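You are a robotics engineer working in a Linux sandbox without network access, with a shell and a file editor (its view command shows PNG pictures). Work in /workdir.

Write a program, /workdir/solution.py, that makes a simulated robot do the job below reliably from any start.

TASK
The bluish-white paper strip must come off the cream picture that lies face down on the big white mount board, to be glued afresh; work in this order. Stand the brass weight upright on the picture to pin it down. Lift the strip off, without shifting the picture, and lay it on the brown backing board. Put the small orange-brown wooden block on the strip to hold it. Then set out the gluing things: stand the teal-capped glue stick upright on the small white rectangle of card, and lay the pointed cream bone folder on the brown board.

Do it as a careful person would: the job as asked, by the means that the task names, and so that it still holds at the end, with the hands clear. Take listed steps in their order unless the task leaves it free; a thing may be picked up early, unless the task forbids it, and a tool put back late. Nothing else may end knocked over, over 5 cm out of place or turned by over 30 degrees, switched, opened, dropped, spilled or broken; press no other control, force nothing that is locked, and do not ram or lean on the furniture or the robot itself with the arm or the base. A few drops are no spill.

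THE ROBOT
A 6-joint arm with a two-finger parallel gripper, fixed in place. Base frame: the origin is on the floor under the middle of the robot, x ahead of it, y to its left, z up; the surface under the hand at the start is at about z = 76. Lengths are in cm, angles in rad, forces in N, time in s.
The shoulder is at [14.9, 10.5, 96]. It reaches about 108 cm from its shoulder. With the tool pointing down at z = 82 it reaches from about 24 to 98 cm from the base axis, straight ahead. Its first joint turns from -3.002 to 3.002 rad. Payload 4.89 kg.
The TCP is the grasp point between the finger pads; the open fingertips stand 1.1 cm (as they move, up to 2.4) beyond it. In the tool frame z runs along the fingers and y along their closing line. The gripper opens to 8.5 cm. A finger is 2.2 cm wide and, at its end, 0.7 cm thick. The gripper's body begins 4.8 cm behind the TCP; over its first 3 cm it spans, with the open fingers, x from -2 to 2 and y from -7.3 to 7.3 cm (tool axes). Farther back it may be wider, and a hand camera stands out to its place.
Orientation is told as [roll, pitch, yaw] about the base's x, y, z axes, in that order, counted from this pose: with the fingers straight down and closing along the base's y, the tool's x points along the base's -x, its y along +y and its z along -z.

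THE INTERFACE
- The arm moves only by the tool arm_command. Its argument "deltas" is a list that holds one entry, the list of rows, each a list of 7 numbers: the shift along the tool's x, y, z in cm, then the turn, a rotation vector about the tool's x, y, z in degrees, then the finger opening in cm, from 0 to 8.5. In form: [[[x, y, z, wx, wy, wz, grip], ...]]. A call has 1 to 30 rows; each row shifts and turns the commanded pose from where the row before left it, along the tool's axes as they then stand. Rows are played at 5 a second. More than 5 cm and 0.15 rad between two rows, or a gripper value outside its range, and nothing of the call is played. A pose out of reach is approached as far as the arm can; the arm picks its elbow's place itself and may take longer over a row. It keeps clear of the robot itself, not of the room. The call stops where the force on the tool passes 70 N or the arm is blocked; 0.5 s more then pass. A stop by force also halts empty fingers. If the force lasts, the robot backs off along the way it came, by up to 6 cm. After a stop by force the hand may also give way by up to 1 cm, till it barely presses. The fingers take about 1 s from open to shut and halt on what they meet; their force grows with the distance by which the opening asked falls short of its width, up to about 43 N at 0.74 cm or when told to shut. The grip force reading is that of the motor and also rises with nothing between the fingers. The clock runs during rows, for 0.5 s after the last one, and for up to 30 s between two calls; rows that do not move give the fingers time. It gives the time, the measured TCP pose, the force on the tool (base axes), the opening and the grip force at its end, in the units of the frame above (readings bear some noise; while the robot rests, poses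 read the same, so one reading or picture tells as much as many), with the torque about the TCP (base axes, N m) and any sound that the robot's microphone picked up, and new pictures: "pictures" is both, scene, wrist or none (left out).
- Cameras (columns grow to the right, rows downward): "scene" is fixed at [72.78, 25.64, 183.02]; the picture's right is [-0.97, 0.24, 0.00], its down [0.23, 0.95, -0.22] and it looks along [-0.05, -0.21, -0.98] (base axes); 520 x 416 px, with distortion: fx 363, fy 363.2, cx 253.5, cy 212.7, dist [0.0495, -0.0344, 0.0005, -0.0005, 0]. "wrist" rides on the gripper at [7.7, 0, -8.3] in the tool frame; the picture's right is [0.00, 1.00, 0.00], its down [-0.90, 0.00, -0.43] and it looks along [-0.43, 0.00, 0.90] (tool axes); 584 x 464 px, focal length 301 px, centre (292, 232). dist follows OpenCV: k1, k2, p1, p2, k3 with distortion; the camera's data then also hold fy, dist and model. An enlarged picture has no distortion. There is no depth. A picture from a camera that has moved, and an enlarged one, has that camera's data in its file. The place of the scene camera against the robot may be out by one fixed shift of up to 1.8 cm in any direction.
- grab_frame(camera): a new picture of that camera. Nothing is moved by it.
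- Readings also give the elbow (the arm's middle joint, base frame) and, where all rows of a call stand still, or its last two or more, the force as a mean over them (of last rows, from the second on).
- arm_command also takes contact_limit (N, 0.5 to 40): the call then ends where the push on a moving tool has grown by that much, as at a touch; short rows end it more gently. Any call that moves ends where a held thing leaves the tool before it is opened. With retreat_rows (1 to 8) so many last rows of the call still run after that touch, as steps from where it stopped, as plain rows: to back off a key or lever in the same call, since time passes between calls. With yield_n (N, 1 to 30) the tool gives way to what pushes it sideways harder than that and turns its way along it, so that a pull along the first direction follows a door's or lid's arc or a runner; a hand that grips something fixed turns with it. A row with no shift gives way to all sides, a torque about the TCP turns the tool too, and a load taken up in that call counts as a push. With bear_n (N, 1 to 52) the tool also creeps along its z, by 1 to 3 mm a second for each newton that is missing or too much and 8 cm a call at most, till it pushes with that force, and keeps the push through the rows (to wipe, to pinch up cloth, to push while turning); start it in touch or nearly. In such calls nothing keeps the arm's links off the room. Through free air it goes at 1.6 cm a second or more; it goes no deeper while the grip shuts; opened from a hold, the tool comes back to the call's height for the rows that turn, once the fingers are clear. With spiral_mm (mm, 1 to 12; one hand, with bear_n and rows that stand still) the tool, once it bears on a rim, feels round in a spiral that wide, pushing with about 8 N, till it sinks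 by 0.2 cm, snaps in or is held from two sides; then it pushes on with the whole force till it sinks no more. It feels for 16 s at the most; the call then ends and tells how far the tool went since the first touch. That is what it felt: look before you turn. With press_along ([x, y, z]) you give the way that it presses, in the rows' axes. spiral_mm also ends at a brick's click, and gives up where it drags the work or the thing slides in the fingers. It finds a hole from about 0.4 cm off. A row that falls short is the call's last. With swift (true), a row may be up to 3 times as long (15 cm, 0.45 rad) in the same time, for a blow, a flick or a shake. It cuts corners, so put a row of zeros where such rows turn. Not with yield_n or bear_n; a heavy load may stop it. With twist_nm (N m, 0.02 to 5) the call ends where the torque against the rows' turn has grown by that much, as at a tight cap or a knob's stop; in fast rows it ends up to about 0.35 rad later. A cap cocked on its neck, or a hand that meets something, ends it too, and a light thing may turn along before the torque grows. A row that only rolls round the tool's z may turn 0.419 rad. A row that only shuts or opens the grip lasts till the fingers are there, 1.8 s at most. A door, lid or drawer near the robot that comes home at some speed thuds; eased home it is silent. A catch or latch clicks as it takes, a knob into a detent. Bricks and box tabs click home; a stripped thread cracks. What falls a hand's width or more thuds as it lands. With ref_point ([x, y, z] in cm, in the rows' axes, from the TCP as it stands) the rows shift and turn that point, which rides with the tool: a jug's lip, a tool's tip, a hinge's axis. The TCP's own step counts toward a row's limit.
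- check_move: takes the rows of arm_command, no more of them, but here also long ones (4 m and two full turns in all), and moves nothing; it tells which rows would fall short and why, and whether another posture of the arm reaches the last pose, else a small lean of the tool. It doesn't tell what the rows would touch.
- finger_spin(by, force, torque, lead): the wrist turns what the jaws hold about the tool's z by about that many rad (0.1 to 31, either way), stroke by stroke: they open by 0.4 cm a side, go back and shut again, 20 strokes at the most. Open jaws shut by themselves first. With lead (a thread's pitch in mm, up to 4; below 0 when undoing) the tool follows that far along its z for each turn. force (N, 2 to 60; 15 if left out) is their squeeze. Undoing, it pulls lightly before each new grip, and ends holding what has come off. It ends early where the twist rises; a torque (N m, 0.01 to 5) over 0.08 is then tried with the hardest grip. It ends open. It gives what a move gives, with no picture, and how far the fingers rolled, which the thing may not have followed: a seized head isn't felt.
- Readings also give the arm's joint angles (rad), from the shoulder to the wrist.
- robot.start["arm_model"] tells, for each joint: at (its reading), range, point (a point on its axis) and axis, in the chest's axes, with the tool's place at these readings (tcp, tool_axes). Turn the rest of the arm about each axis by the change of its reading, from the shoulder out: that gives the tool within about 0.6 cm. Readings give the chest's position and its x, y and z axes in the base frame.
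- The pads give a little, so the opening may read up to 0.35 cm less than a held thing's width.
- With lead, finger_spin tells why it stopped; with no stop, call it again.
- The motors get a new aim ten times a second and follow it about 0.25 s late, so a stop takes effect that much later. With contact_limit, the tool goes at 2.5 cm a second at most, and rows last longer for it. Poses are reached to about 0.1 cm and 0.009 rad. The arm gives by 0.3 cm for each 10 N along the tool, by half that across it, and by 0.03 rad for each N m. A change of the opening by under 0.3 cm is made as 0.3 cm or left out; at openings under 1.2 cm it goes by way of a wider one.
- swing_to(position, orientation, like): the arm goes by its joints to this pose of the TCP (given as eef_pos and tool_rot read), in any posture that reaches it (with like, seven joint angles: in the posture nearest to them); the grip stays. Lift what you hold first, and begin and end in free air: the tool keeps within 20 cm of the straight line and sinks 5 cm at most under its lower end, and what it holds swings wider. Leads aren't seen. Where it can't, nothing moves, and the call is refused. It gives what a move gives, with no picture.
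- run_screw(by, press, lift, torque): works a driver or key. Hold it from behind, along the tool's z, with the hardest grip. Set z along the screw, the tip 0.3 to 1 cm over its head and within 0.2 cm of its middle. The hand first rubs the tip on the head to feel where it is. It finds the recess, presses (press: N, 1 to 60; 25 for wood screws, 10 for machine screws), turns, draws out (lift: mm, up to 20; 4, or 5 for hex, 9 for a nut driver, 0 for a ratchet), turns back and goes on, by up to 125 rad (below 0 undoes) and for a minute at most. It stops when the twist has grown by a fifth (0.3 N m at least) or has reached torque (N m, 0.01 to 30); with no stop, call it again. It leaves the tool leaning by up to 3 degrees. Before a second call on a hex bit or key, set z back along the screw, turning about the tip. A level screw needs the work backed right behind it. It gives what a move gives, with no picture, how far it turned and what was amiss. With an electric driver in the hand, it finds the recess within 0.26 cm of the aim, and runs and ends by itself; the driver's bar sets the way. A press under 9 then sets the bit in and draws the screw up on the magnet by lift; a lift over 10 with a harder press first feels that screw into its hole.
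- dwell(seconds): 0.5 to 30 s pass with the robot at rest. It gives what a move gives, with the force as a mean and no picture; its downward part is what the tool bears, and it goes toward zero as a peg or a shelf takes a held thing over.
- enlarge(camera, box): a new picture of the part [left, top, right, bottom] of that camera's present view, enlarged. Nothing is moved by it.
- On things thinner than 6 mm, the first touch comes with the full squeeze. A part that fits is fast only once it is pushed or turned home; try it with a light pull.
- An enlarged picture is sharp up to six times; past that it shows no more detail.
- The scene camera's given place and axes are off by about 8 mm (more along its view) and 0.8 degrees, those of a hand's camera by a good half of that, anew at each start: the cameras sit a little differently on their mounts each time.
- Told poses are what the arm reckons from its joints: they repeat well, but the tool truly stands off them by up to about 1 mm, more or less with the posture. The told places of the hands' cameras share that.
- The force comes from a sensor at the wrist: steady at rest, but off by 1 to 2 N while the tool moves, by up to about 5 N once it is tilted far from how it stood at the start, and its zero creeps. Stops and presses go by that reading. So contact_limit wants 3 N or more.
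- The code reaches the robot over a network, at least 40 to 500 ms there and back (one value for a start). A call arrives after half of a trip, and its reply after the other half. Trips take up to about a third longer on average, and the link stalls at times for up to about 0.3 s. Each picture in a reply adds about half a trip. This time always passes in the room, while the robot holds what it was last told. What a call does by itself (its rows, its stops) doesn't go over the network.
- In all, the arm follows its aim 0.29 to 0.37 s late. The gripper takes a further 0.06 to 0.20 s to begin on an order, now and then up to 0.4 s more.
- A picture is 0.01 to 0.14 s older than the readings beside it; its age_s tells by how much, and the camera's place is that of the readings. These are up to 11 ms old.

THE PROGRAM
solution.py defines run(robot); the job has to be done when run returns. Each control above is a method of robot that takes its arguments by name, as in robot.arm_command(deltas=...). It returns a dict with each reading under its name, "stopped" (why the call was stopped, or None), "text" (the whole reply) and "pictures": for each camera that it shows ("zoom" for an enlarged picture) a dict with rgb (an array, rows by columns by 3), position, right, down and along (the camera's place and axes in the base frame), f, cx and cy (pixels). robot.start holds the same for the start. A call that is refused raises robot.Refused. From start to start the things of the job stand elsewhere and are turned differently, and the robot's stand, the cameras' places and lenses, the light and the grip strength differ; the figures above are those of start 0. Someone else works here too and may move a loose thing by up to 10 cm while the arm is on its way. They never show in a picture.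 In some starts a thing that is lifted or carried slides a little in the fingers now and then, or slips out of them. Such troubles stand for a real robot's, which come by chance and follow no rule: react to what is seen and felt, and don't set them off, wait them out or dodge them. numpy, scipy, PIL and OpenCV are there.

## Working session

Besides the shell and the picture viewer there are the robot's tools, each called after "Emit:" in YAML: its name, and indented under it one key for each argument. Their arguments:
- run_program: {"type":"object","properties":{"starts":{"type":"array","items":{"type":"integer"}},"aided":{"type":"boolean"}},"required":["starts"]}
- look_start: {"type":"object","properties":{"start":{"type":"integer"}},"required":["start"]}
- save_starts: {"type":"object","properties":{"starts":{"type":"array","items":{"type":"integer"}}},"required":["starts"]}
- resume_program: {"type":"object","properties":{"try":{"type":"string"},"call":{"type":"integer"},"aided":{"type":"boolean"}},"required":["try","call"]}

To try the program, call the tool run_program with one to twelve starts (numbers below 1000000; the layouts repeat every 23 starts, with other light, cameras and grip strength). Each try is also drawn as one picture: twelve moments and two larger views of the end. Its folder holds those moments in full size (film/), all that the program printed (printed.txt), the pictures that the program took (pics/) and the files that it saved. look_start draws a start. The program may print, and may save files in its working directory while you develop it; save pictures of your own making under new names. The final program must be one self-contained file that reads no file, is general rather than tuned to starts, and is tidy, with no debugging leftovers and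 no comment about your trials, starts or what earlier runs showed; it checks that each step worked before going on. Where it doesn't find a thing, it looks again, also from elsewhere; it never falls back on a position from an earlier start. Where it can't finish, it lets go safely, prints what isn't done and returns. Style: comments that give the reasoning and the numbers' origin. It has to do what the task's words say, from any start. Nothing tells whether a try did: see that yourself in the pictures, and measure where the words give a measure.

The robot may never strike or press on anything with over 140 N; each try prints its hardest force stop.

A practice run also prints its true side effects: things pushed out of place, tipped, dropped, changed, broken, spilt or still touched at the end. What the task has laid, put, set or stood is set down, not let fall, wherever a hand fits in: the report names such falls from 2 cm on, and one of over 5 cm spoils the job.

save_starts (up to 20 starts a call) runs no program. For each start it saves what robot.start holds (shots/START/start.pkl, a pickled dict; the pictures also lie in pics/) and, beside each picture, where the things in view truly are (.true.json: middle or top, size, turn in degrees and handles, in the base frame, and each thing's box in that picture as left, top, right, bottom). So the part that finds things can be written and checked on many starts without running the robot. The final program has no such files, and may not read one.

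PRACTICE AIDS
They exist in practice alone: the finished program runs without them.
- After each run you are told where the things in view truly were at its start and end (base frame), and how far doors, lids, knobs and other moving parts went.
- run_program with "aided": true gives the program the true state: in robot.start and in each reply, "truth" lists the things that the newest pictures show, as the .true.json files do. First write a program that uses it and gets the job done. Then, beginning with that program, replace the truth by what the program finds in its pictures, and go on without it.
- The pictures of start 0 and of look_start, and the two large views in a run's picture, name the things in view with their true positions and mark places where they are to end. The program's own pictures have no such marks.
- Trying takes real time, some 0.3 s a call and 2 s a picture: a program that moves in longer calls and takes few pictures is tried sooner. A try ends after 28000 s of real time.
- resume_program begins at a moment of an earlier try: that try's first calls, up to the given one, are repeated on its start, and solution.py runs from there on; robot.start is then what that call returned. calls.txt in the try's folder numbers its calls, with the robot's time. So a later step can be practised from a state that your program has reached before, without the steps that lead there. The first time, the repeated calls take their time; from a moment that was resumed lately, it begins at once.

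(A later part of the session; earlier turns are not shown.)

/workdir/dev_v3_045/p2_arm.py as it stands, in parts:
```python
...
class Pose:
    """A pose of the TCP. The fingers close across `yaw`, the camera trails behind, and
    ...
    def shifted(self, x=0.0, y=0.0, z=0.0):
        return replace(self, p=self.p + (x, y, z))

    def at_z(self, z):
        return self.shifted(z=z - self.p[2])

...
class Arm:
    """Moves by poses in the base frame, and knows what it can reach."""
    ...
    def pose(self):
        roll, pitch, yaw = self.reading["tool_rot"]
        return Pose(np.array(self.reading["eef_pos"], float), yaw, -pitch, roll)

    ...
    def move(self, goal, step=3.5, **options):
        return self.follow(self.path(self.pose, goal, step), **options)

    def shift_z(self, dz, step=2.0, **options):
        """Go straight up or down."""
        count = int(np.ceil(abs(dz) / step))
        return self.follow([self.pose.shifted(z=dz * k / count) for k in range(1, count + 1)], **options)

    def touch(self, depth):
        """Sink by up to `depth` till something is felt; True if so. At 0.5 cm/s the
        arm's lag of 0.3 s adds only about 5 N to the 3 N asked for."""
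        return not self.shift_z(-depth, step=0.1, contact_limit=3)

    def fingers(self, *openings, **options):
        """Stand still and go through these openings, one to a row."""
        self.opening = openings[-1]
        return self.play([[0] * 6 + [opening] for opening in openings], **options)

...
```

Emit:
run_program:
  starts: [3035,3028]
  aided: true

```text
start 3035: the program ran to its end; ended at 344 s after 144 calls; force stops 0; side effects: none; picture: runs/055_start3035/film.png
truly, at the start (base frame, cm): brass paper weight middle [63.4, -49.9, 78.2], turned -15.0 degrees; watercolour picture middle [47.5, -28.0, 76.1], its own corners [[38.7, -14.1, 76.2], [39.8, -42.4, 76.2], [56.2, -41.8, 76.2], [55.1, -13.5, 76.2]], 100% lying open; picture's paper strip middle [54.3, -27.5, 76.2], its own corners [[50.8, -12.9, 76.3], [53.1, -42.5, 76.3], [57.8, -42.1, 76.2], [55.5, -12.5, 76.2]], 100% lying open; brown backing board middle [46.0, -70.0, 76.1], turned -90.0 degrees; pine offcut middle [73.3, -22.7, 76.7], turned 50.0 degrees; glue stick middle [78.8, -37.9, 80.8], turned -106.0 degrees; mount board offcut middle [87.0, -24.3, 76.1], turned -49.0 degrees; bone folder middle [82.0, -8.4, 76.3], turned 172.0 degrees; white mount board middle [47.6, -28.2, 76.1], turned -88.0 degrees
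truly, at the end (base frame, cm): brass paper weight middle [46.7, -21.1, 78.2], turned -15.0 degrees; watercolour picture middle [47.5, -27.9, 76.1], its own corners [[38.7, -14.2, 76.2], [40.0, -42.5, 76.2], [56.4, -41.7, 76.2], [55.0, -13.4, 76.2]], 100% lying open; picture's paper strip middle [48.1, -71.2, 76.4], its own corners [[45.6, -57.5, 76.4], [45.9, -85.1, 76.4], [50.5, -85.0, 76.3], [50.2, -57.4, 76.3]], 100% lying open; brown backing board middle [46.0, -70.0, 76.1], turned -90.0 degrees; pine offcut middle [48.2, -76.4, 77.0], turned -89.0 degrees; glue stick middle [87.0, -24.2, 81.0], turned -106.0 degrees; mount board offcut middle [87.0, -24.3, 76.1], turned -49.0 degrees; bone folder middle [38.5, -69.9, 76.6], turned 90.0 degrees; green pencil middle [85.5, -43.5, 76.4], turned -106.0 degrees; aluminium ruler middle [67.2, -1.7, 76.4], turned -88.0 degrees; left turn button middle [75.3, -58.1, 79.2], turned to 0.0 degrees (shut 0.0, open 90.0)
truly, parts that move: left turn button turns from 0 (shut) to 90 (open) degrees: 0 at the start, 0 to 0 on the way, 0 at the end; near turn button turns from 0 (shut) to 90 (open) degrees: 0 at the start, 0 to 0 on the way, 0 at the end; far turn button turns from 0 (shut) to 90 (open) degrees: 0 at the start, 0 to 0 on the way, 0 at the end; right turn button turns from 0 (shut) to 90 (open) degrees: 0 at the start, 0 to 0 on the way, 0 at the end
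{'weight': 'PC', 'h': [1.8, 1.6, 2.7, 1.6, 1.6], 'strip': 'PCL', 'block': 'PC', 'glue': 'PC', 'folder': 'PC', 'pic': 0.22} []

start 3028: the program ran to its end; ended at 302 s after 169 calls; force stops 0; side effects: none; picture: runs/055_start3028/film.png
truly, at the start (base frame, cm): brass paper weight middle [48.3, 76.2, 78.2], turned 62.0 degrees; watercolour picture middle [37.9, 47.5, 76.1], its own corners [[24.1, 38.7, 76.2], [52.4, 39.8, 76.2], [51.8, 56.2, 76.2], [23.5, 55.1, 76.2]], 100% lying open; picture's paper strip middle [37.5, 54.3, 76.2], its own corners [[22.9, 50.8, 76.3], [52.5, 53.1, 76.3], [52.1, 57.8, 76.2], [22.5, 55.5, 76.2]], 100% lying open; brown backing board middle [80.0, 44.0, 76.1], turned 2.0 degrees; pine offcut middle [47.6, 67.5, 76.7], turned 113.0 degrees; glue stick middle [63.4, 58.2, 80.8], turned -129.0 degrees; mount board offcut middle [30.9, 81.7, 76.1], turned -19.0 degrees; bone folder middle [34.1, 65.6, 76.3], turned -153.0 degrees; white mount board middle [38.2, 47.6, 76.1], turned 2.0 degrees
truly, at the end (base frame, cm): watercolour picture middle [37.9, 47.5, 76.1], its own corners [[24.2, 38.7, 76.2], [52.4, 40.0, 76.2], [51.7, 56.4, 76.2], [23.4, 55.1, 76.2]], 100% lying open; picture's paper strip middle [80.5, 46.1, 76.4], its own corners [[66.8, 43.0, 76.4], [94.4, 44.5, 76.4], [94.2, 49.1, 76.3], [66.5, 47.6, 76.3]], 100% lying open; brown backing board middle [80.0, 44.0, 76.1], turned 2.0 degrees; pine offcut middle [72.9, 45.5, 77.0], turned 3.0 degrees; glue stick middle [30.8, 81.6, 81.0], turned -99.0 degrees; mount board offcut middle [30.9, 81.7, 76.1], turned -19.0 degrees; bone folder middle [80.2, 36.9, 76.6], turned -178.0 degrees; green pencil middle [53.5, 85.5, 76.4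], turned -16.0 degrees; aluminium ruler middle [11.7, 67.2, 76.4], turned 2.0 degrees; white mount board middle [38.2, 47.6, 76.1], turned 2.0 degrees; left turn button middle [68.1, 75.3, 79.2], turned to 0.0 degrees (shut 0.0, open 90.0)
truly, parts that move: left turn button turns from 0 (shut) to 90 (open) degrees: 0 at the start, 0 to 0 on the way, 0 at the end; far turn button turns from 0 (shut) to 90 (open) degrees: 0 at the start, 0 to 0 on the way, 0 at the end; near turn button turns from 0 (shut) to 90 (open) degrees: 0 at the start, 0 to 0 on the way, 0 at the end; right turn button turns from 0 (shut) to 90 (open) degrees: 0 at the start, 0 to 0 on the way, 0 at the end
{'weight': 'pPC', 'h': [2.3, 1.6, 1.6, 1.6, 2.7], 'strip': 'PCL', 'block': 'PC', 'glue': 'PC', 'folder': 'PC', 'pic': 0.22} ['v6 gone weight']
```

```bash
cd /workdir && grep -n "pinch" -A22 runs/055_start3035/log.txt | cut -c1-220 | head -60; cat > solution.py <<'E'
def run(robot):
    print(robot.start["text"][:900])
E
python3 - <<'E'
from PIL import Image, ImageDraw
fs=['044','049','067','079','081','106']
M=Image.new('RGB',(584*3,464*2))
for i,f in enumerate(fs):
    im=Image.open(f'runs/054_start3035/pics/{f}_wrist.png').convert('RGB'); ImageDraw.Draw(im).text((5,5),f,fill=(255,0,0))
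    M.paste(im,((i%3)*584,(i//3)*464))
M.save('tmp/m3035.png')
E
```

```text
48:pinch  
49-   #34 t81 n1 [54.15, -27.36, 94.41] [-0.0, 0.0, 0.08] F [-0.1, -0.2, -0.7] w 6.23 gf 0.0   
50-   #35 t86 n21 [54.11, -27.38, 83.95] [-0.0, 0.0, 0.08] F [-0.5, 0.0, 0.1] w 6.23 gf 0.0 {'contact_limit': 6}  
51-   #36 t89 n10 [54.18, -27.25, 79.46] [0.0, 0.0, 0.09] F [-0.2, 0.1, -0.1] w 6.23 gf 0.0 {'contact_limit': 6}  
52-  view 12 gone? strip False [0.98, 0.45]
53-   #38 t95 n24 [54.16, -27.26, 78.06] [0.0, 0.0, 0.09] F [-0.3, -0.1, 0.7] w 6.23 gf 0.5 {'contact_limit': 3} stopped in row 16: the force on the tool changed b 
54-   #39 t97 n4 [54.18, -27.28, 78.03] [0.0, 0.0, 0.09] F [-1.0, 0.5, 4.7] w 6.23 gf 0.6 {'bear_n': 4}  
55-      T strip [54.4, -27.5, 76.3] [[51.0, -13.1, 76.3], [57.8, -42.0, 76.2]] top 77.2 1.0
56-   #40 t99 n2 [54.23, -27.3, 78.13] [0.0, 0.0, 0.09] F [-1.1, 0.0, 4.8] w 5.8 gf 1.4 {'bear_n': 4}  
57-      T strip [54.3, -27.5, 76.2] [[50.8, -12.9, 76.3], [57.8, -42.1, 76.2]] top 76.3 1.0
58-   #41 t100 n2 [54.18, -27.2, 78.01] [0.0, 0.0, 0.09] F [-0.6, 0.5, 3.1] w 6.23 gf 0.1 {'bear_n': 4}  
59-   #42 t102 n1 [54.16, -27.2, 79.08] [0.0, 0.0, 0.09] F [-0.4, 0.2, -0.6] w 6.21 gf 0.0   
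60-   #43 t104 n2 [54.16, -27.21, 79.09] [0.0, 0.0, 0.09] F [-0.6, 0.0, -0.6] w 4.21 gf 0.2   
61-   #44 t107 n16 [54.17, -27.2, 78.4] [0.0, 0.0, 0.09] F [0.0, 0.1, 0.4] w 4.23 gf 0.0 {'contact_limit': 3} stopped in row 10: the force on the tool changed b 
62-   #45 t109 n4 [54.17, -27.2, 78.39] [0.0, 0.0, 0.09] F [-1.3, 0.7, 4.8] w 4.23 gf 0.2 {'bear_n': 4}  
63-      picture moved [[38.6, -14.3, 76.2], [56.6, -41.6, 76.2]]
64-      T strip [54.4, -27.3, 76.3] [[50.9, -14.3, 76.2], [57.8, -40.2, 76.2]] top 77.8 0.96
65-   #46 t118 n11 [54.29, -27.29, 78.6] [0.01, 0.0, 0.09] F [-0.3, -0.7, 3.7] w 0.16 gf 17.0 {'bear_n': 4}  
66-   #47 t120 n1 [54.29, -27.29, 78.6] [0.01, 0.0, 0.09] F [-0.2, -0.8, 3.6] w 0.16 gf 17.1   
67-carry   board 
68-  route 25 h 2 2 2 2 2 2 2 2 2 2 2 2 2 2 2 2 2 2 2 2 2 2 2 2 2
69-      picture moved [[38.7, -14.2, 76.2], [56.4, -41.7, 76.2]]
70-      T strip [51.2, -51.8, 83.6] [[48.4, -44.6, 77.4], [54.0, -59.1, 77.5]] top 89.9 0.56
```

View /workdir/tmp/m3035.png

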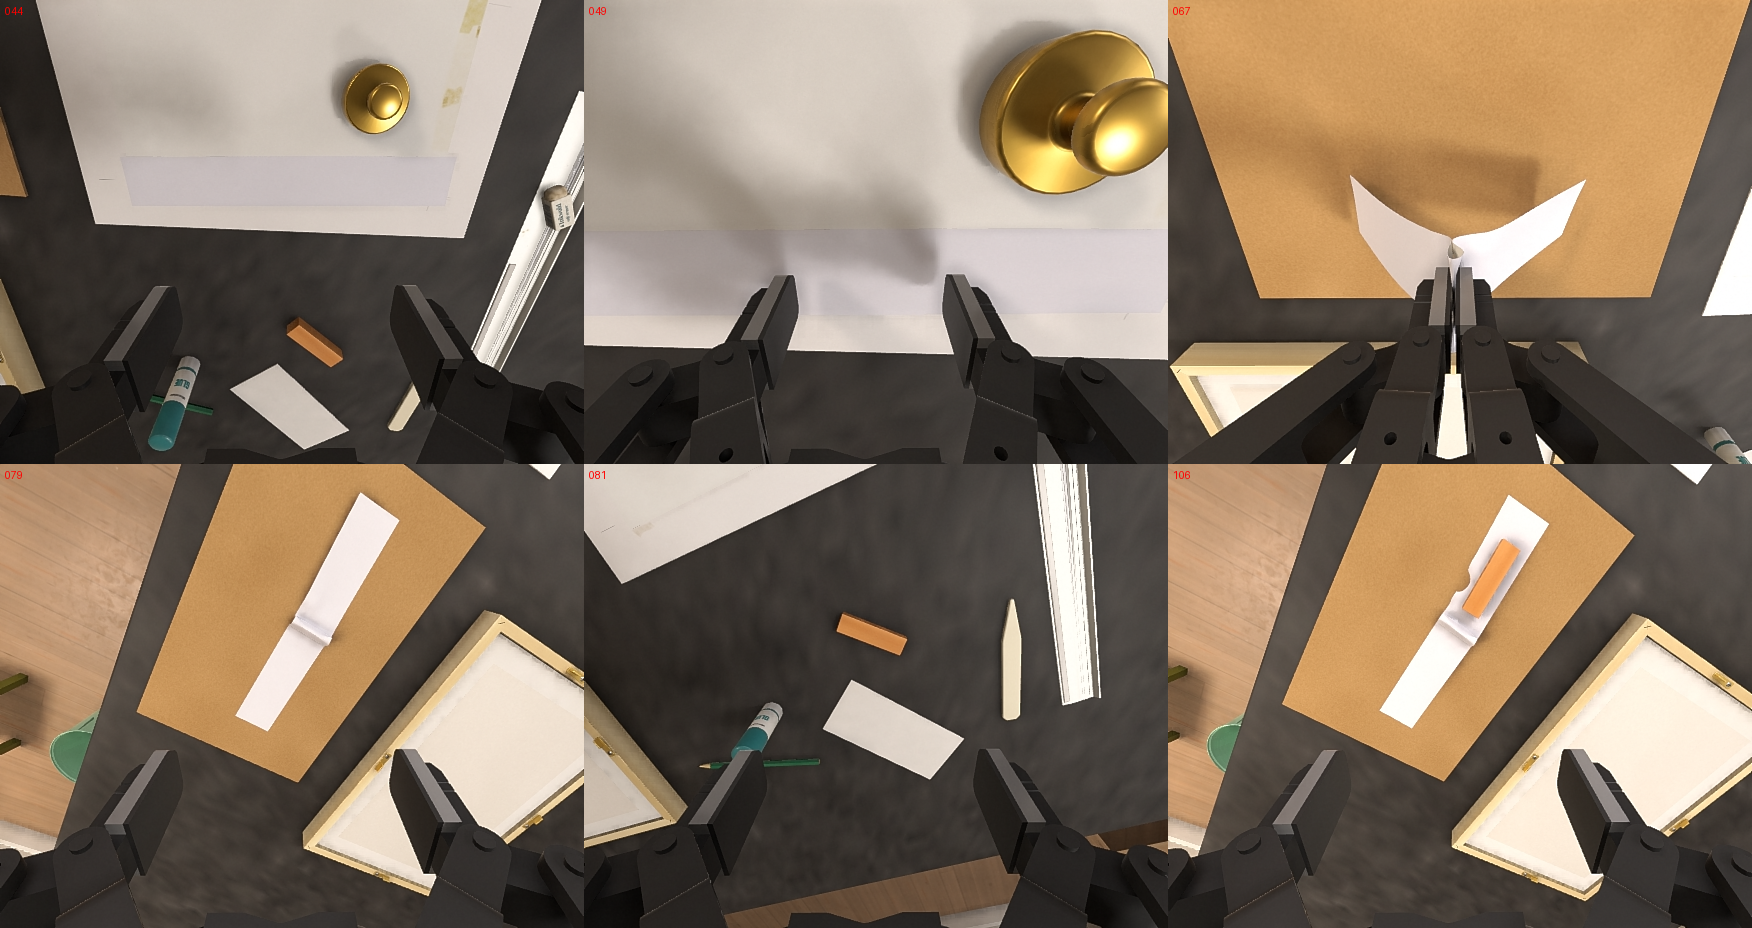

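Emit:
resume_program:
  try: "054_start3035"
  call: 46
  aided: true

```text
start 3035: the program ran to its end; ended at 118 s after 0 calls; force stops 0; side effects: strip is still touched; picture: runs/056_start3035/film.png
truly, at the start (base frame, cm): brass paper weight middle [63.4, -49.9, 78.2], turned -15.0 degrees; watercolour picture middle [47.5, -28.0, 76.1], its own corners [[38.7, -14.1, 76.2], [39.8, -42.4, 76.2], [56.2, -41.8, 76.2], [55.1, -13.5, 76.2]], 100% lying open; picture's paper strip middle [54.3, -27.5, 76.2], its own corners [[50.8, -12.9, 76.3], [53.1, -42.5, 76.3], [57.8, -42.1, 76.2], [55.5, -12.5, 76.2]], 100% lying open; brown backing board middle [46.0, -70.0, 76.1], turned -90.0 degrees; pine offcut middle [73.3, -22.7, 76.7], turned 50.0 degrees; glue stick middle [78.8, -37.9, 80.8], turned -106.0 degrees; mount board offcut middle [87.0, -24.3, 76.1], turned -49.0 degrees; bone folder middle [82.0, -8.4, 76.3], turned 172.0 degrees; white mount board middle [47.6, -28.2, 76.1], turned -88.0 degrees
truly, at the end (base frame, cm): brass paper weight middle [46.8, -21.1, 78.2], turned -15.0 degrees; watercolour picture middle [47.5, -28.0, 76.1], its own corners [[38.7, -14.1, 76.2], [39.8, -42.4, 76.2], [56.2, -41.8, 76.2], [55.1, -13.5, 76.2]], 100% lying open; picture's paper strip middle [54.2, -27.5, 76.4], its own corners [[50.5, -15.1, 77.0], [53.1, -40.5, 76.2], [57.7, -40.1, 76.3], [55.0, -14.5, 76.4]], 94% lying open; brown backing board middle [46.0, -70.0, 76.1], turned -90.0 degrees; pine offcut middle [73.3, -22.7, 76.7], turned 50.0 degrees; glue stick middle [78.8, -37.9, 80.8], turned -106.0 degrees; mount board offcut middle [87.0, -24.3, 76.1], turned -49.0 degrees; bone folder middle [82.0, -8.4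, 76.3], turned 172.0 degrees; white mount board middle [47.6, -28.2, 76.1], turned -88.0 degrees; eraser middle [54.3, -2.4, 76.9], turned -147.0 degrees; aluminium ruler middle [67.2, -1.7, 76.4], turned -88.0 degrees; third length of tape middle [51.4, 4.2, 77.5], its own corners [[49.9, 5.1, 76.1], [53.0, 4.0, 76.1], [53.1, 4.1, 79.0], [50.0, 5.0, 79.0]], 18% lying open; opened tape roll middle [52.1, 6.4, 77.5], turned -90.0 degrees; green pencil middle [85.5, -43.5, 76.4], turned -106.0 degrees; left turn button middle [75.3, -58.1, 79.2], turned to 0.0 degrees (shut 0.0, open 90.0)
truly, parts that move: left turn button turns from 0 (shut) to 90 (open) degrees: 0 at the start, 0 to 0 on the way, 0 at the end; near turn button turns from 0 (shut) to 90 (open) degrees: 0 at the start, 0 to 0 on the way, 0 at the end; far turn button turns from 0 (shut) to 90 (open) degrees: 0 at the start, 0 to 0 on the way, 0 at the end
t: 117.4
eef_pos: [54.11, -27.12, 78.59]
tool_rot: [0.0, -0.005, 0.087]
ft_force: [-1.7, 0.4, 4.8]
mean force: [-0.98, 0.53, 4.29]
ft_torque: [0.06, -0.08, 0.01]
width: 0.21
gripper_force: 4.3
joint angles: [-0.759, 0.476, 0.0, 2.007, 2.487, 1.567, -0.848]
elbow: [20.59, -12.9, 133.79]
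joints allow a turn about the tool's z of: [3.84, -2.094]
chest position: [-0.02, 0.01, 96.01]
chest axes: [[1.0, 0.0, 0.0001], [0.0, 1.0, -0.0001], [-0.0001, 0.0001, 1.0]]
```

Emit:
resume_program:
  try: "054_start3035"
  call: 77
  aided: true

```text
start 3035: the program ran to its end; ended at 197 s after 0 calls; force stops 1, the hardest at 70 N; side effects: pine offcut is still touched; strip is still touched; picture: runs/057_start3035/film.png
truly, at the start (base frame, cm): brass paper weight middle [63.4, -49.9, 78.2], turned -15.0 degrees; watercolour picture middle [47.5, -28.0, 76.1], its own corners [[38.7, -14.1, 76.2], [39.8, -42.4, 76.2], [56.2, -41.8, 76.2], [55.1, -13.5, 76.2]], 100% lying open; picture's paper strip middle [54.3, -27.5, 76.2], its own corners [[50.8, -12.9, 76.3], [53.1, -42.5, 76.3], [57.8, -42.1, 76.2], [55.5, -12.5, 76.2]], 100% lying open; brown backing board middle [46.0, -70.0, 76.1], turned -90.0 degrees; pine offcut middle [73.3, -22.7, 76.7], turned 50.0 degrees; glue stick middle [78.8, -37.9, 80.8], turned -106.0 degrees; mount board offcut middle [87.0, -24.3, 76.1], turned -49.0 degrees; bone folder middle [82.0, -8.4, 76.3], turned 172.0 degrees; white mount board middle [47.6, -28.2, 76.1], turned -88.0 degrees
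truly, at the end (base frame, cm): brass paper weight middle [46.8, -21.1, 78.2], turned -15.0 degrees; watercolour picture middle [47.5, -28.0, 76.1], its own corners [[38.7, -14.1, 76.2], [39.8, -42.4, 76.2], [56.2, -41.8, 76.2], [55.1, -13.5, 76.2]], 100% lying open; picture's paper strip middle [48.0, -69.1, 76.5], its own corners [[45.6, -55.6, 76.4], [46.1, -82.8, 76.4], [50.7, -82.6, 76.3], [50.2, -55.6, 76.5]], 100% lying open; brown backing board middle [46.0, -70.0, 76.2], turned -91.0 degrees; pine offcut middle [48.1, -62.7, 77.2], turned -90.0 degrees; glue stick middle [78.8, -37.9, 80.8], turned -106.0 degrees; mount board offcut middle [87.0, -24.3, 76.1], turned -49.0 degrees; bone folder middle [82.0, -8.4, 76.3], turned 172.0 degrees; near turn button middle [64.0, -78.3, 79.2], turned to 0.0 degrees (shut 0.0, open 90.0); left turn button middle [75.3, -58.1, 79.2], turned to 0.0 degrees (shut 0.0, open 90.0); filler sheet middle [76.5, -77.1, 78.5], its own corners [[67.0, -61.6, 78.5], [67.0, -92.6, 78.5], [86.0, -92.6, 78.5], [86.0, -61.6, 78.5]], 100% lying open; white window mat middle [76.5, -77.1, 78.4], turned -90.0 degrees; pine picture frame middle [76.5, -77.1, 77.5], turned -90.0 degrees; white mount board middle [47.6, -28.2, 76.1], turned -88.0 degrees; green pencil middle [85.5, -43.5, 76.4], turned -106.0 degrees; far turn button middle [88.9, -75.9, 79.2], turned to 0.0 degrees (shut 0.0, open 90.0)
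truly, parts that move: left turn button turns from 0 (shut) to 90 (open) degrees: 0 at the start, 0 to 0 on the way, 0 at the end; near turn button turns from 0 (shut) to 90 (open) degrees: 0 at the start, 0 to 0 on the way, 0 at the end; right turn button turns from 0 (shut) to 90 (open) degrees: 0 at the start, 0 to 0 on the way, 0 at the end; far turn button turns from 0 (shut) to 90 (open) degrees: 0 at the start, 0 to 0 on the way, 0 at the end
t: 196.4
eef_pos: [47.96, -62.83, 78.88]
tool_rot: [0.0, 0.002, -1.578]
ft_force: [-0.9, 0.1, -0.5]
mean force: [-0.8, 0.31, 2.58]
ft_torque: [-0.05, -0.13, 0.0]
width: 2.92
gripper_force: 0.0
joint angles: [-1.161, 0.836, 0.0, 1.311, 2.145, 1.571, 0.417]
elbow: [19.19, -28.6, 124.49]
joints allow a turn about the tool's z of: [2.618, -3.491]
chest position: [-0.01, -0.01, 96.01]
chest axes: [[1.0, 0.0, 0.0], [0.0, 1.0, 0.0001], [0.0, -0.0001, 1.0]]
stops so far: 1, the hardest at 70 N
stopped in row 3: the force on the tool passed its limit at 70 N (the readings are from after the stop); the commanded pose is now the measured one
```

Emit:
resume_program:
  try: "054_start3035"
  call: 76
  aided: true

```text
start 3035: the program ran to its end; ended at 195 s after 0 calls; force stops 0; side effects: pine offcut is still touched; picture: runs/058_start3035/film.png
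truly, at the start (base frame, cm): brass paper weight middle [63.4, -49.9, 78.2], turned -15.0 degrees; watercolour picture middle [47.5, -28.0, 76.1], its own corners [[38.7, -14.1, 76.2], [39.8, -42.4, 76.2], [56.2, -41.8, 76.2], [55.1, -13.5, 76.2]], 100% lying open; picture's paper strip middle [54.3, -27.5, 76.2], its own corners [[50.8, -12.9, 76.3], [53.1, -42.5, 76.3], [57.8, -42.1, 76.2], [55.5, -12.5, 76.2]], 100% lying open; brown backing board middle [46.0, -70.0, 76.1], turned -90.0 degrees; pine offcut middle [73.3, -22.7, 76.7], turned 50.0 degrees; glue stick middle [78.8, -37.9, 80.8], turned -106.0 degrees; mount board offcut middle [87.0, -24.3, 76.1], turned -49.0 degrees; bone folder middle [82.0, -8.4, 76.3], turned 172.0 degrees; white mount board middle [47.6, -28.2, 76.1], turned -88.0 degrees
truly, at the end (base frame, cm): brass paper weight middle [46.8, -21.1, 78.2], turned -15.0 degrees; watercolour picture middle [47.5, -28.0, 76.1], its own corners [[38.7, -14.1, 76.2], [39.8, -42.4, 76.2], [56.2, -41.8, 76.2], [55.1, -13.5, 76.2]], 100% lying open; picture's paper strip middle [47.8, -69.0, 76.5], its own corners [[45.4, -55.6, 76.9], [45.3, -82.6, 76.4], [50.0, -82.7, 76.3], [50.0, -55.4, 76.3]], 98% lying open; brown backing board middle [46.0, -70.0, 76.1], turned -90.0 degrees; pine offcut middle [48.0, -62.7, 77.2], turned -90.0 degrees; glue stick middle [78.8, -37.9, 80.8], turned -106.0 degrees; mount board offcut middle [87.0, -24.3, 76.1], turned -49.0 degrees; bone folder middle [82.0, -8.4, 76.3], turned 172.0 degrees; near turn button middle [64.0, -78.3, 79.2], turned to 0.0 degrees (shut 0.0, open 90.0); left turn button middle [75.3, -58.1, 79.2], turned to 0.0 degrees (shut 0.0, open 90.0); filler sheet middle [76.5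, -77.1, 78.5], its own corners [[67.0, -61.6, 78.5], [67.0, -92.6, 78.5], [86.0, -92.6, 78.5], [86.0, -61.6, 78.5]], 100% lying open; white window mat middle [76.5, -77.1, 78.4], turned -90.0 degrees; pine picture frame middle [76.5, -77.1, 77.5], turned -90.0 degrees; white mount board middle [47.6, -28.2, 76.1], turned -88.0 degrees; green pencil middle [85.5, -43.5, 76.4], turned -106.0 degrees; far turn button middle [88.9, -75.9, 79.2], turned to 0.0 degrees (shut 0.0, open 90.0)
truly, parts that move: left turn button turns from 0 (shut) to 90 (open) degrees: 0 at the start, 0 to 0 on the way, 0 at the end; near turn button turns from 0 (shut) to 90 (open) degrees: 0 at the start, 0 to 0 on the way, 0 at the end; right turn button turns from 0 (shut) to 90 (open) degrees: 0 at the start, 0 to 0 on the way, 0 at the end; far turn button turns from 0 (shut) to 90 (open) degrees: 0 at the start, 0 to 0 on the way, 0 at the end
t: 194.9
eef_pos: [47.95, -62.82, 78.88]
tool_rot: [0.0, 0.004, -1.578]
ft_force: [-0.9, 0.2, 0.0]
ft_torque: [-0.04, -0.14, 0.01]
width: 2.0
gripper_force: 31.9
joint angles: [-1.161, 0.836, 0.0, 1.311, 2.145, 1.571, 0.417]
elbow: [19.19, -28.6, 124.49]
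joints allow a turn about the tool's z of: [2.618, -3.316]
chest position: [-0.01, 0.0, 96.01]
chest axes: [[1.0, 0.0, 0.0], [0.0, 1.0, 0.0], [0.0, 0.0, 1.0]]
```

```bash
cd /workdir && grep -n "^SIZE" -A12 dev/p1_vision.py; awk '/^put_block/{c++} c==1' runs/055_start3035/log.txt | cut -c1-200 | head -60
```

```text
22:SIZE = {
23-    "mount": (36.5, 23.4, 0.1),
24-    "board": (36.5, 23.4, 0.3),
25-    "card": (17.0, 8.0, 0.1),
26-    "strip": (29.7, 4.7, 0.2),
27-    "weight": (5.0, 5.0, 4.4),
28-    "block": (7.5, 2.0, 1.4),
29-    "glue": (2.5, 2.5, 9.7),
30-    "folder": (15.1, 2.2, 0.6),
31-}
32-FLAT = ("mount", "board", "card", "strip")
33-DISC_HEIGHT = 2.0  # the weight is a disc this high with a knob on it
34-CAP_LENGTH = 3.6  # the teal part of the glue stick
put_block
   #60 t159 n17 [72.96, -22.49, 101.08] [0.0, 0.0, -0.33] F [-0.7, -0.3, -0.3] w 8.51 gf 0.1   
  view 15 block True block(73.3,-22.6) e0.13|card(86.9,-24.1) e0.22|folder(82.0,-8.2) e0.23
  grasp [73.32, -22.57, 78.55] yaw 0.88 lean 0.00 cost 4.84 room 8.2
   #62 t164 n11 [73.34, -22.6, 90.49] [0.0, -0.0, 0.88] F [-0.4, 0.0, 0.3] w 8.51 gf 0.0   
  view 16 block True block(73.3,-22.5) e0.16
pick  
   #64 t166 n1 [73.34, -22.6, 90.5] [0.0, -0.0, 0.89] F [-0.1, 0.1, 0.1] w 3.8 gf 0.1   
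   #65 t170 n14 [73.41, -22.6, 84.04] [0.0, 0.0, 0.88] F [-0.5, 0.1, 0.5] w 3.8 gf 0.1 {'contact_limit': 6}  
   #66 t173 n7 [73.2, -22.52, 80.79] [-0.01, 0.0, 0.87] F [-0.7, -0.3, 0.3] w 3.8 gf 0.1 {'contact_limit': 6}  
  view 17 gone? block False [0.92, 0.68]
   #68 t176 n4 [73.37, -22.54, 79.3] [0.0, -0.0, 0.88] F [-0.6, -0.5, 0.0] w 3.8 gf 0.0 {'contact_limit': 6}  
   #69 t180 n17 [73.35, -22.55, 78.23] [0.0, -0.0, 0.88] F [-0.5, 0.4, 0.9] w 3.8 gf 0.0 {'contact_limit': 3} stopped in row 13: the force on the tool changed b 
   #70 t181 n1 [73.34, -22.54, 78.41] [0.0, -0.0, 0.88] F [-0.5, 0.3, -0.1] w 3.8 gf 0.0   
   #71 t182 n1 [73.35, -22.56, 78.52] [0.0, -0.0, 0.88] F [-0.4, 0.1, -0.3] w 3.8 gf 0.1   
  view 18 gone? block False [0.43, 0.39]
   #73 t186 n6 [73.35, -22.56, 78.52] [0.0, -0.0, 0.88] F [-0.3, 0.4, -0.1] w 2.0 gf 31.5   
carry   strip 
  route 39 h 2 2 2 2 2 2 2 2 2 2 2 2 2 2 2 2 2 2 2 2 2 2 2 2 2 2 2 2 2 2 2 2 2 3 3 3 3 3 3
      T pine offcut [58.5, -59.6, 78.3] -89.0 tilt 0
   #74 t194 n30 [58.41, -59.81, 80.09] [0.0, 0.0, -1.55] F [-0.2, 0.5, -0.9] w 2.0 gf 32.1   
      T pine offcut [48.1, -76.4, 79.4] -89.0 tilt 0
   #75 t198 n11 [48.03, -76.58, 81.21] [0.0, 0.0, -1.55] F [-0.5, 0.3, -0.8] w 2.0 gf 32.2   
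  view 19 strip True strip(48.0,-71.1) e0.21
      T pine offcut [48.2, -76.3, 77.9] -89.0 tilt 0
   #77 t201 n3 [48.13, -76.54, 79.72] [0.0, 0.0, -1.55] F [-1.1, 0.3, -0.2] w 2.0 gf 31.7 {'contact_limit': 6}  
      T pine offcut [48.2, -76.3, 77.2] -89.0 tilt 0
   #78 t203 n8 [48.13, -76.55, 78.95] [0.0, 0.0, -1.55] F [-0.3, -0.2, 0.2] w 2.0 gf 32.0 {'contact_limit': 3}  
let_go 
      T pine offcut [48.2, -76.4, 77.0] -89.0 tilt 0
   #79 t207 n6 [48.11, -76.6, 79.01] [-0.0, 0.0, -1.56] F [-0.5, -0.3, 0.1] w 2.39 gf 0.0   
   #80 t209 n2 [48.11, -76.6, 79.01] [-0.0, 0.0, -1.56] F [-0.9, -0.3, -0.1] w 3.8 gf 0.1   
   #81 t210 n3 [48.13, -76.55, 84.0] [-0.0, 0.0, -1.56] F [-1.0, -0.1, -0.8] w 3.8 gf 0.1   
   #82 t212 n2 [48.05, -76.58, 90.53] [-0.0, -0.0, -1.56] F [-0.3, -0.1, -0.7] w 3.8 gf 0.0   
   #83 t214 n5 [47.93, -71.21, 100.96] [0.0, -0.0, -1.03] F [-0.3, 0.3, -0.6] w 8.51 gf 0.0   
  view 20 strip True block(48.2,-76.3) e0.08|board(45.9,-69.8) e0.18|strip(48.0,-71.1) e0.13
stand_glue
   #85 t220 n19 [86.96, -24.07, 101.03] [-0.0, 0.0, -0.29] F [-0.2, -0.2, -0.3] w 8.51 gf 0.1   
  view 21 card True card(86.9,-24.2) e0.15|folder(81.9,-8.2) e0.21|glue(78.8,-37.7) e0.25
  grasp [78.81, -37.65, 84.38] yaw 6.02 lean 0.00 cost 4.84 room 7.1
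   #87 t224 n5 [78.78, -37.71, 95.43] [0.01, 0.0, -0.26] F [-0.1, 0.4, 0.0] w 8.51 gf 0.1   
  view 22 glue True card(86.8,-24.2) e0.23|glue(78.7,-37.7) e0.23
pick  
   #89 t227 n1 [78.8, -37.6, 95.41] [0.0, 0.0, -0.26] F [-0.1, 0.6, -0.1] w 4.37 gf 0.0   
   #90 t231 n13 [78.68, -37.7, 89.04] [0.0, 0.0, -0.26] F [-0.6, -0.2, 0.1] w 4.37 gf 0.0 {'contact_limit': 6}  
  view 23 gone? glue False 
   #92 t234 n10 [78.64, -37.73, 84.36] [-0.0, -0.0, -0.26] F [-0.5, 0.1, 0.0] w 4.37 gf 0.1 {'contact_limit': 6}  
  view 24 gone? glue False 
      T glue stick [78.8, -37.8, 80.9] -106.0 tilt 1
   #94 t239 n6 [78.65, -37.73, 84.36] [-0.0, -0.0, -0.26] F [-0.3, 0.1, 0.2] w 2.48 gf 13.0   
carry   card 
  route 10 h 2 2 2 2 2 2 2 2 2 2
      T glue stick [78.8, -37.8, 81.9] -106.0 tilt 1
   #96 t241 n2 [78.67, -37.74, 85.44] [-0.0, -0.0, -0.26] F [-0.7, 0.1, -1.6] w 2.48 gf 13.1   
      T glue stick [79.8, -36.3, 82.5] -106.0 tilt 1
   #98 t244 n2 [79.63, -36.25, 85.97] [-0.0, 0.0, -0.26] F [-0.8, -0.1, -0.7] w 2.48 gf 13.2   
      T glue stick [81.8, -33.6, 82.5] -106.0 tilt 1
   #100 t246 n2 [81.58, -33.56, 85.99] [-0.0, -0.0, -0.26] F [-0.6, -0.1, -0.4] w 2.48 gf 13.4   
      T glue stick [83.7, -30.4, 82.4] -106.0 tilt 1
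   #102 t248 n2 [83.57, -30.36, 85.94] [-0.0, 0.0, -0.26] F [-0.9, -0.3, -1.1] w 2.48 gf 13.5   
```

```bash
cd /workdir && cat > solution.py <<'E'
def show(tag, r):
    T = {t['name']: t for t in r.get('truth') or []}
    s = T.get("picture's paper strip"); b = T.get('pine offcut')
    print(tag, r['t'], r['eef_pos'], 'F', r['ft_force'], 'w', r['width'], (r['stopped'] or '')[:60],
          s and (s['own_corners'], s['top_z']), b and b['centre'])
def run(robot):
    show('start', robot.start)
    for k in range(4):
        show('still', robot.arm_command(deltas=[[[0]*6+[0]]], pictures='none'))
    for w in (1.6, 2.0, 2.4, 3.8):
        show('open', robot.arm_command(deltas=[[[0]*6+[w]]*2], pictures='none'))
    show('up', robot.arm_command(deltas=[[[0,0,-3,0,0,0,3.8]]*2], pictures='none'))
E
```

```text
(no output)
```

Emit:
resume_program:
  try: "054_start3035"
  call: 76
  aided: true

```text
start 3035: the program ran to its end; ended at 209 s after 9 calls; force stops 0; side effects: none; picture: runs/059_start3035/film.png
truly, at the start (base frame, cm): brass paper weight middle [63.4, -49.9, 78.2], turned -15.0 degrees; watercolour picture middle [47.5, -28.0, 76.1], its own corners [[38.7, -14.1, 76.2], [39.8, -42.4, 76.2], [56.2, -41.8, 76.2], [55.1, -13.5, 76.2]], 100% lying open; picture's paper strip middle [54.3, -27.5, 76.2], its own corners [[50.8, -12.9, 76.3], [53.1, -42.5, 76.3], [57.8, -42.1, 76.2], [55.5, -12.5, 76.2]], 100% lying open; brown backing board middle [46.0, -70.0, 76.1], turned -90.0 degrees; pine offcut middle [73.3, -22.7, 76.7], turned 50.0 degrees; glue stick middle [78.8, -37.9, 80.8], turned -106.0 degrees; mount board offcut middle [87.0, -24.3, 76.1], turned -49.0 degrees; bone folder middle [82.0, -8.4, 76.3], turned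 172.0 degrees; white mount board middle [47.6, -28.2, 76.1], turned -88.0 degrees
truly, at the end (base frame, cm): brass paper weight middle [46.8, -21.1, 78.2], turned -15.0 degrees; watercolour picture middle [47.5, -28.0, 76.1], its own corners [[38.7, -14.1, 76.2], [39.8, -42.4, 76.2], [56.2, -41.8, 76.2], [55.1, -13.5, 76.2]], 100% lying open; picture's paper strip middle [47.9, -69.0, 76.5], its own corners [[45.3, -55.6, 76.4], [45.6, -82.6, 76.4], [50.2, -82.7, 76.3], [50.0, -55.4, 76.3]], 100% lying open; brown backing board middle [46.0, -70.0, 76.1], turned -90.0 degrees; pine offcut middle [48.0, -62.7, 77.1], turned -90.0 degrees; glue stick middle [78.8, -37.9, 80.8], turned -106.0 degrees; mount board offcut middle [87.0, -24.3, 76.1], turned -49.0 degrees; bone folder middle [82.0, -8.4, 76.3], turned 172.0 degrees; near turn button middle [64.0, -78.3, 79.2], turned to 0.0 degrees (shut 0.0, open 90.0); left turn button middle [75.3, -58.1, 79.2], turned to 0.0 degrees (shut 0.0, open 90.0); filler sheet middle [76.5, -77.1, 78.5], its own corners [[67.0, -61.6, 78.5], [67.0, -92.6, 78.5], [86.0, -92.6, 78.5], [86.0, -61.6, 78.5]], 100% lying open; white window mat middle [76.5, -77.1, 78.4], turned -90.0 degrees; pine picture frame middle [76.5, -77.1, 77.5], turned -90.0 degrees; white mount board middle [47.6, -28.2, 76.1], turned -88.0 degrees; far turn button middle [88.9, -75.9, 79.2], turned to 0.0 degrees (shut 0.0, open 90.0); green pencil middle [85.5, -43.5, 76.4], turned -106.0 degrees
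truly, parts that move: near turn button turns from 0 (shut) to 90 (open) degrees: 0 at the start, 0 to 0 on the way, 0 at the end; left turn button turns from 0 (shut) to 90 (open) degrees: 0 at the start, 0 to 0 on the way, 0 at the end; far turn button turns from 0 (shut) to 90 (open) degrees: 0 at the start, 0 to 0 on the way, 0 at the end
start 194.9 [47.95, -62.82, 78.88] F [-0.9, 0.2, 0.0] w 2.0  ([[45.4, -55.6, 76.9], [45.3, -82.6, 76.4], [50.0, -82.7, 76.3], [50.0, -55.4, 76.3]], 77.8) [48.0, -62.7, 77.2]
still 196.2 [47.95, -62.82, 78.89] F [-0.7, 0.2, 0.0] w 2.0  ([[45.4, -55.6, 76.9], [45.3, -82.6, 76.4], [50.0, -82.7, 76.3], [50.0, -55.4, 76.3]], 77.8) [48.0, -62.7, 77.2]
still 197.6 [47.95, -62.82, 78.89] F [-0.8, 0.4, 0.0] w 2.0  ([[45.4, -55.6, 76.9], [45.3, -82.6, 76.4], [50.0, -82.7, 76.3], [50.0, -55.4, 76.3]], 77.8) [48.0, -62.7, 77.2]
still 198.8 [47.95, -62.81, 78.89] F [-0.8, 0.4, 0.0] w 2.0  ([[45.4, -55.6, 76.9], [45.3, -82.6, 76.4], [50.0, -82.7, 76.3], [50.0, -55.4, 76.3]], 77.8) [48.0, -62.7, 77.2]
still 200.2 [47.95, -62.81, 78.89] F [-0.8, 0.2, 0.1] w 2.0  ([[45.4, -55.6, 76.9], [45.3, -82.6, 76.4], [50.0, -82.7, 76.3], [50.0, -55.4, 76.3]], 77.8) [48.0, -62.7, 77.2]
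open 201.8 [47.95, -62.81, 78.89] F [-0.9, 0.3, 0.2] w 2.0  ([[45.4, -55.6, 76.9], [45.3, -82.6, 76.4], [50.0, -82.7, 76.3], [50.0, -55.4, 76.3]], 77.8) [48.0, -62.7, 77.2]
open 204.0 [47.94, -62.81, 78.88] F [-0.6, 0.1, -0.1] w 2.05  ([[45.3, -55.6, 76.4], [45.6, -82.6, 76.4], [50.2, -82.7, 76.3], [50.0, -55.4, 76.3]], 77.9) [48.0, -62.7, 77.1]
open 205.5 [47.94, -62.81, 78.88] F [-0.4, 0.2, -0.1] w 2.44  ([[45.3, -55.6, 76.4], [45.6, -82.6, 76.4], [50.2, -82.7, 76.3], [50.0, -55.4, 76.3]], 77.9) [48.0, -62.7, 77.1]
open 207.4 [47.94, -62.81, 78.88] F [-0.5, 0.1, -0.1] w 3.84  ([[45.3, -55.6, 76.4], [45.6, -82.6, 76.4], [50.2, -82.7, 76.3], [50.0, -55.4, 76.3]], 77.9) [48.0, -62.7, 77.1]
up 208.9 [47.83, -62.79, 84.84] F [-0.6, 0.2, -0.3] w 3.84  ([[45.3, -55.6, 76.4], [45.6, -82.6, 76.4], [50.2, -82.7, 76.3], [50.0, -55.4, 76.3]], 77.9) [48.0, -62.7, 77.1]
```

```bash
cd /workdir && cat > solution.py <<'E'
def show(tag, r):
    T = {t['name']: t for t in r.get('truth') or []}
    s = T.get("picture's paper strip"); b = T.get('pine offcut')
    print(tag, r['eef_pos'][2], 'F', r['ft_force'][2], 'w', r['width'], (r['stopped'] or '')[:60],
          s and (s['own_corners'][0], s['own_corners'][3], s['top_z'], s['lies_open']), b and b['centre'][2])
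def run(robot):
    r = robot.start
    show('start', r)
    while r['eef_pos'][2] > 78.75:
        r = robot.arm_command(deltas=[[[0,0,0.1,0,0,0,0]]], pictures='none'); show('down', r)
    r = robot.arm_command(deltas=[[[0,0,-1,0,0,0,0]]], pictures='wrist'); show('up', r)
E
```

```text
(no output)
```

Emit:
resume_program:
  try: "054_start3035"
  call: 75
  aided: true

```text
start 3035: the program ran to its end; ended at 206 s after 10 calls; force stops 0; side effects: pine offcut is still touched; strip is still touched; picture: runs/060_start3035/film.png
truly, at the start (base frame, cm): brass paper weight middle [63.4, -49.9, 78.2], turned -15.0 degrees; watercolour picture middle [47.5, -28.0, 76.1], its own corners [[38.7, -14.1, 76.2], [39.8, -42.4, 76.2], [56.2, -41.8, 76.2], [55.1, -13.5, 76.2]], 100% lying open; picture's paper strip middle [54.3, -27.5, 76.2], its own corners [[50.8, -12.9, 76.3], [53.1, -42.5, 76.3], [57.8, -42.1, 76.2], [55.5, -12.5, 76.2]], 100% lying open; brown backing board middle [46.0, -70.0, 76.1], turned -90.0 degrees; pine offcut middle [73.3, -22.7, 76.7], turned 50.0 degrees; glue stick middle [78.8, -37.9, 80.8], turned -106.0 degrees; mount board offcut middle [87.0, -24.3, 76.1], turned -49.0 degrees; bone folder middle [82.0, -8.4, 76.3], turned 172.0 degrees; white mount board middle [47.6, -28.2, 76.1], turned -88.0 degrees
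truly, at the end (base frame, cm): brass paper weight middle [46.8, -21.1, 78.2], turned -15.0 degrees; watercolour picture middle [47.5, -28.0, 76.1], its own corners [[38.7, -14.1, 76.2], [39.8, -42.4, 76.2], [56.2, -41.8, 76.2], [55.1, -13.5, 76.2]], 100% lying open; picture's paper strip middle [46.4, -69.0, 78.4], its own corners [[45.5, -56.2, 76.7], [43.8, -81.7, 76.4], [48.4, -81.7, 76.3], [50.0, -57.3, 76.3]], 89% lying open; brown backing board middle [45.9, -70.0, 76.1], turned -90.0 degrees; pine offcut middle [47.2, -62.4, 78.3], turned -90.0 degrees; glue stick middle [78.8, -37.9, 80.8], turned -106.0 degrees; mount board offcut middle [87.0, -24.3, 76.1], turned -49.0 degrees; bone folder middle [82.0, -8.4, 76.3], turned 172.0 degrees; near turn button middle [64.0, -78.3, 79.2], turned to 0.0 degrees (shut 0.0, open 90.0); left turn button middle [75.3, -58.1, 79.2], turned to 0.0 degrees (shut 0.0, open 90.0); filler sheet middle [76.5, -77.1, 78.5], its own corners [[67.0, -61.6, 78.5], [67.0, -92.6, 78.5], [86.0, -92.6, 78.5], [86.0, -61.6, 78.5]], 100% lying open; white window mat middle [76.5, -77.1, 78.4], turned -90.0 degrees; pine picture frame middle [76.5, -77.1, 77.5], turned -90.0 degrees; white mount board middle [47.6, -28.2, 76.1], turned -88.0 degrees; green pencil middle [85.5, -43.5, 76.4], turned -106.0 degrees; far turn button middle [88.9, -75.9, 79.2], turned to 0.0 degrees (shut 0.0, open 90.0)
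truly, parts that move: left turn button turns from 0 (shut) to 90 (open) degrees: 0 at the start, 0 to 0 on the way, 0 at the end; near turn button turns from 0 (shut) to 90 (open) degrees: 0 at the start, 0 to 0 on the way, 0 at the end; right turn button turns from 0 (shut) to 90 (open) degrees: 0 at the start, 0 to 0 on the way, 0 at the end; far turn button turns from 0 (shut) to 90 (open) degrees: 0 at the start, 0 to 0 on the way, 0 at the end
start 79.62 F -0.4 w 2.0  ([45.4, -55.6, 76.9], [50.0, -55.4, 76.3], 77.8, 0.98) 77.9
down 79.52 F -0.5 w 2.0  ([45.4, -55.6, 76.9], [50.0, -55.4, 76.3], 77.8, 0.98) 77.8
down 79.42 F -0.3 w 2.0  ([45.4, -55.6, 76.9], [50.0, -55.4, 76.3], 77.8, 0.98) 77.7
down 79.32 F 0.0 w 2.0  ([45.4, -55.6, 76.9], [50.0, -55.4, 76.3], 77.8, 0.98) 77.6
down 79.22 F -0.1 w 2.0  ([45.4, -55.6, 76.9], [50.0, -55.4, 76.3], 77.8, 0.98) 77.5
down 79.11 F 0.2 w 2.0  ([45.4, -55.6, 76.9], [50.0, -55.4, 76.3], 77.8, 0.98) 77.4
down 79.01 F 0.3 w 2.0  ([45.4, -55.6, 76.9], [50.0, -55.4, 76.3], 77.8, 0.98) 77.3
down 78.91 F -0.1 w 2.0  ([45.4, -55.6, 76.9], [50.0, -55.4, 76.3], 77.8, 0.98) 77.2
down 78.8 F 0.0 w 2.0  ([45.4, -55.6, 76.9], [50.0, -55.4, 76.3], 77.8, 0.98) 77.1
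down 78.71 F 0.3 w 2.0  ([45.4, -55.6, 76.9], [50.0, -55.4, 76.3], 77.8, 0.98) 77.0
up 79.67 F -1.5 w 2.0  ([45.5, -56.3, 76.5], [50.0, -57.4, 76.3], 81.6, 0.89) 78.4
```

```bash
cd /workdir && cat dev/p1_vision.py dev/p2_arm.py > solution.py && cat >> solution.py <<'E'

def show(tag, r):
    T = {t['name']: t for t in r.get('truth') or []}
    s = T.get("picture's paper strip"); b = T.get('pine offcut')
    print(tag, r['eef_pos'][2], 'F', r['ft_force'][2], 'w', r['width'], (r['stopped'] or '')[:60],
          s and (s['own_corners'][0], s['own_corners'][3], s['top_z'], s['lies_open']), b and b['centre'][2])
def run(robot):
    arm = Arm.__new__(Arm); arm.robot = robot; arm.reading = robot.start; arm.opening = 3.8; arm.pivot = np.array([14.9, -3.0])
    show('start', robot.start)
    UP = 0.35
    arm.shift_z(UP); arm.fingers(3.35, 2.9, 2.45, 2.0, 0, 0); show('grip', arm.reading)
    arm.shift_z(13)
    goal = Pose(np.array([47.95, -62.82, 78.88 + UP]), -1.578)
    arm.move(goal.at_z(92)); arm.move(goal.shifted(z=1.0), step=1.0)
    for k in range(4):
        arm.touch(arm.pose.p[2] - goal.p[2]); show('low', arm.reading)
        arm.shift_z(1.0); show('up held', arm.reading)
    arm.touch(arm.pose.p[2] - goal.p[2]); show('low', arm.reading)
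    arm.fingers(1.6, 1.6, 2, 2, 2.4, 2.4); show('eased', arm.reading)
    arm.fingers(3.8, 3.8); arm.shift_z(6); show('away', arm.reading)
E
```

```text
(no output)
```

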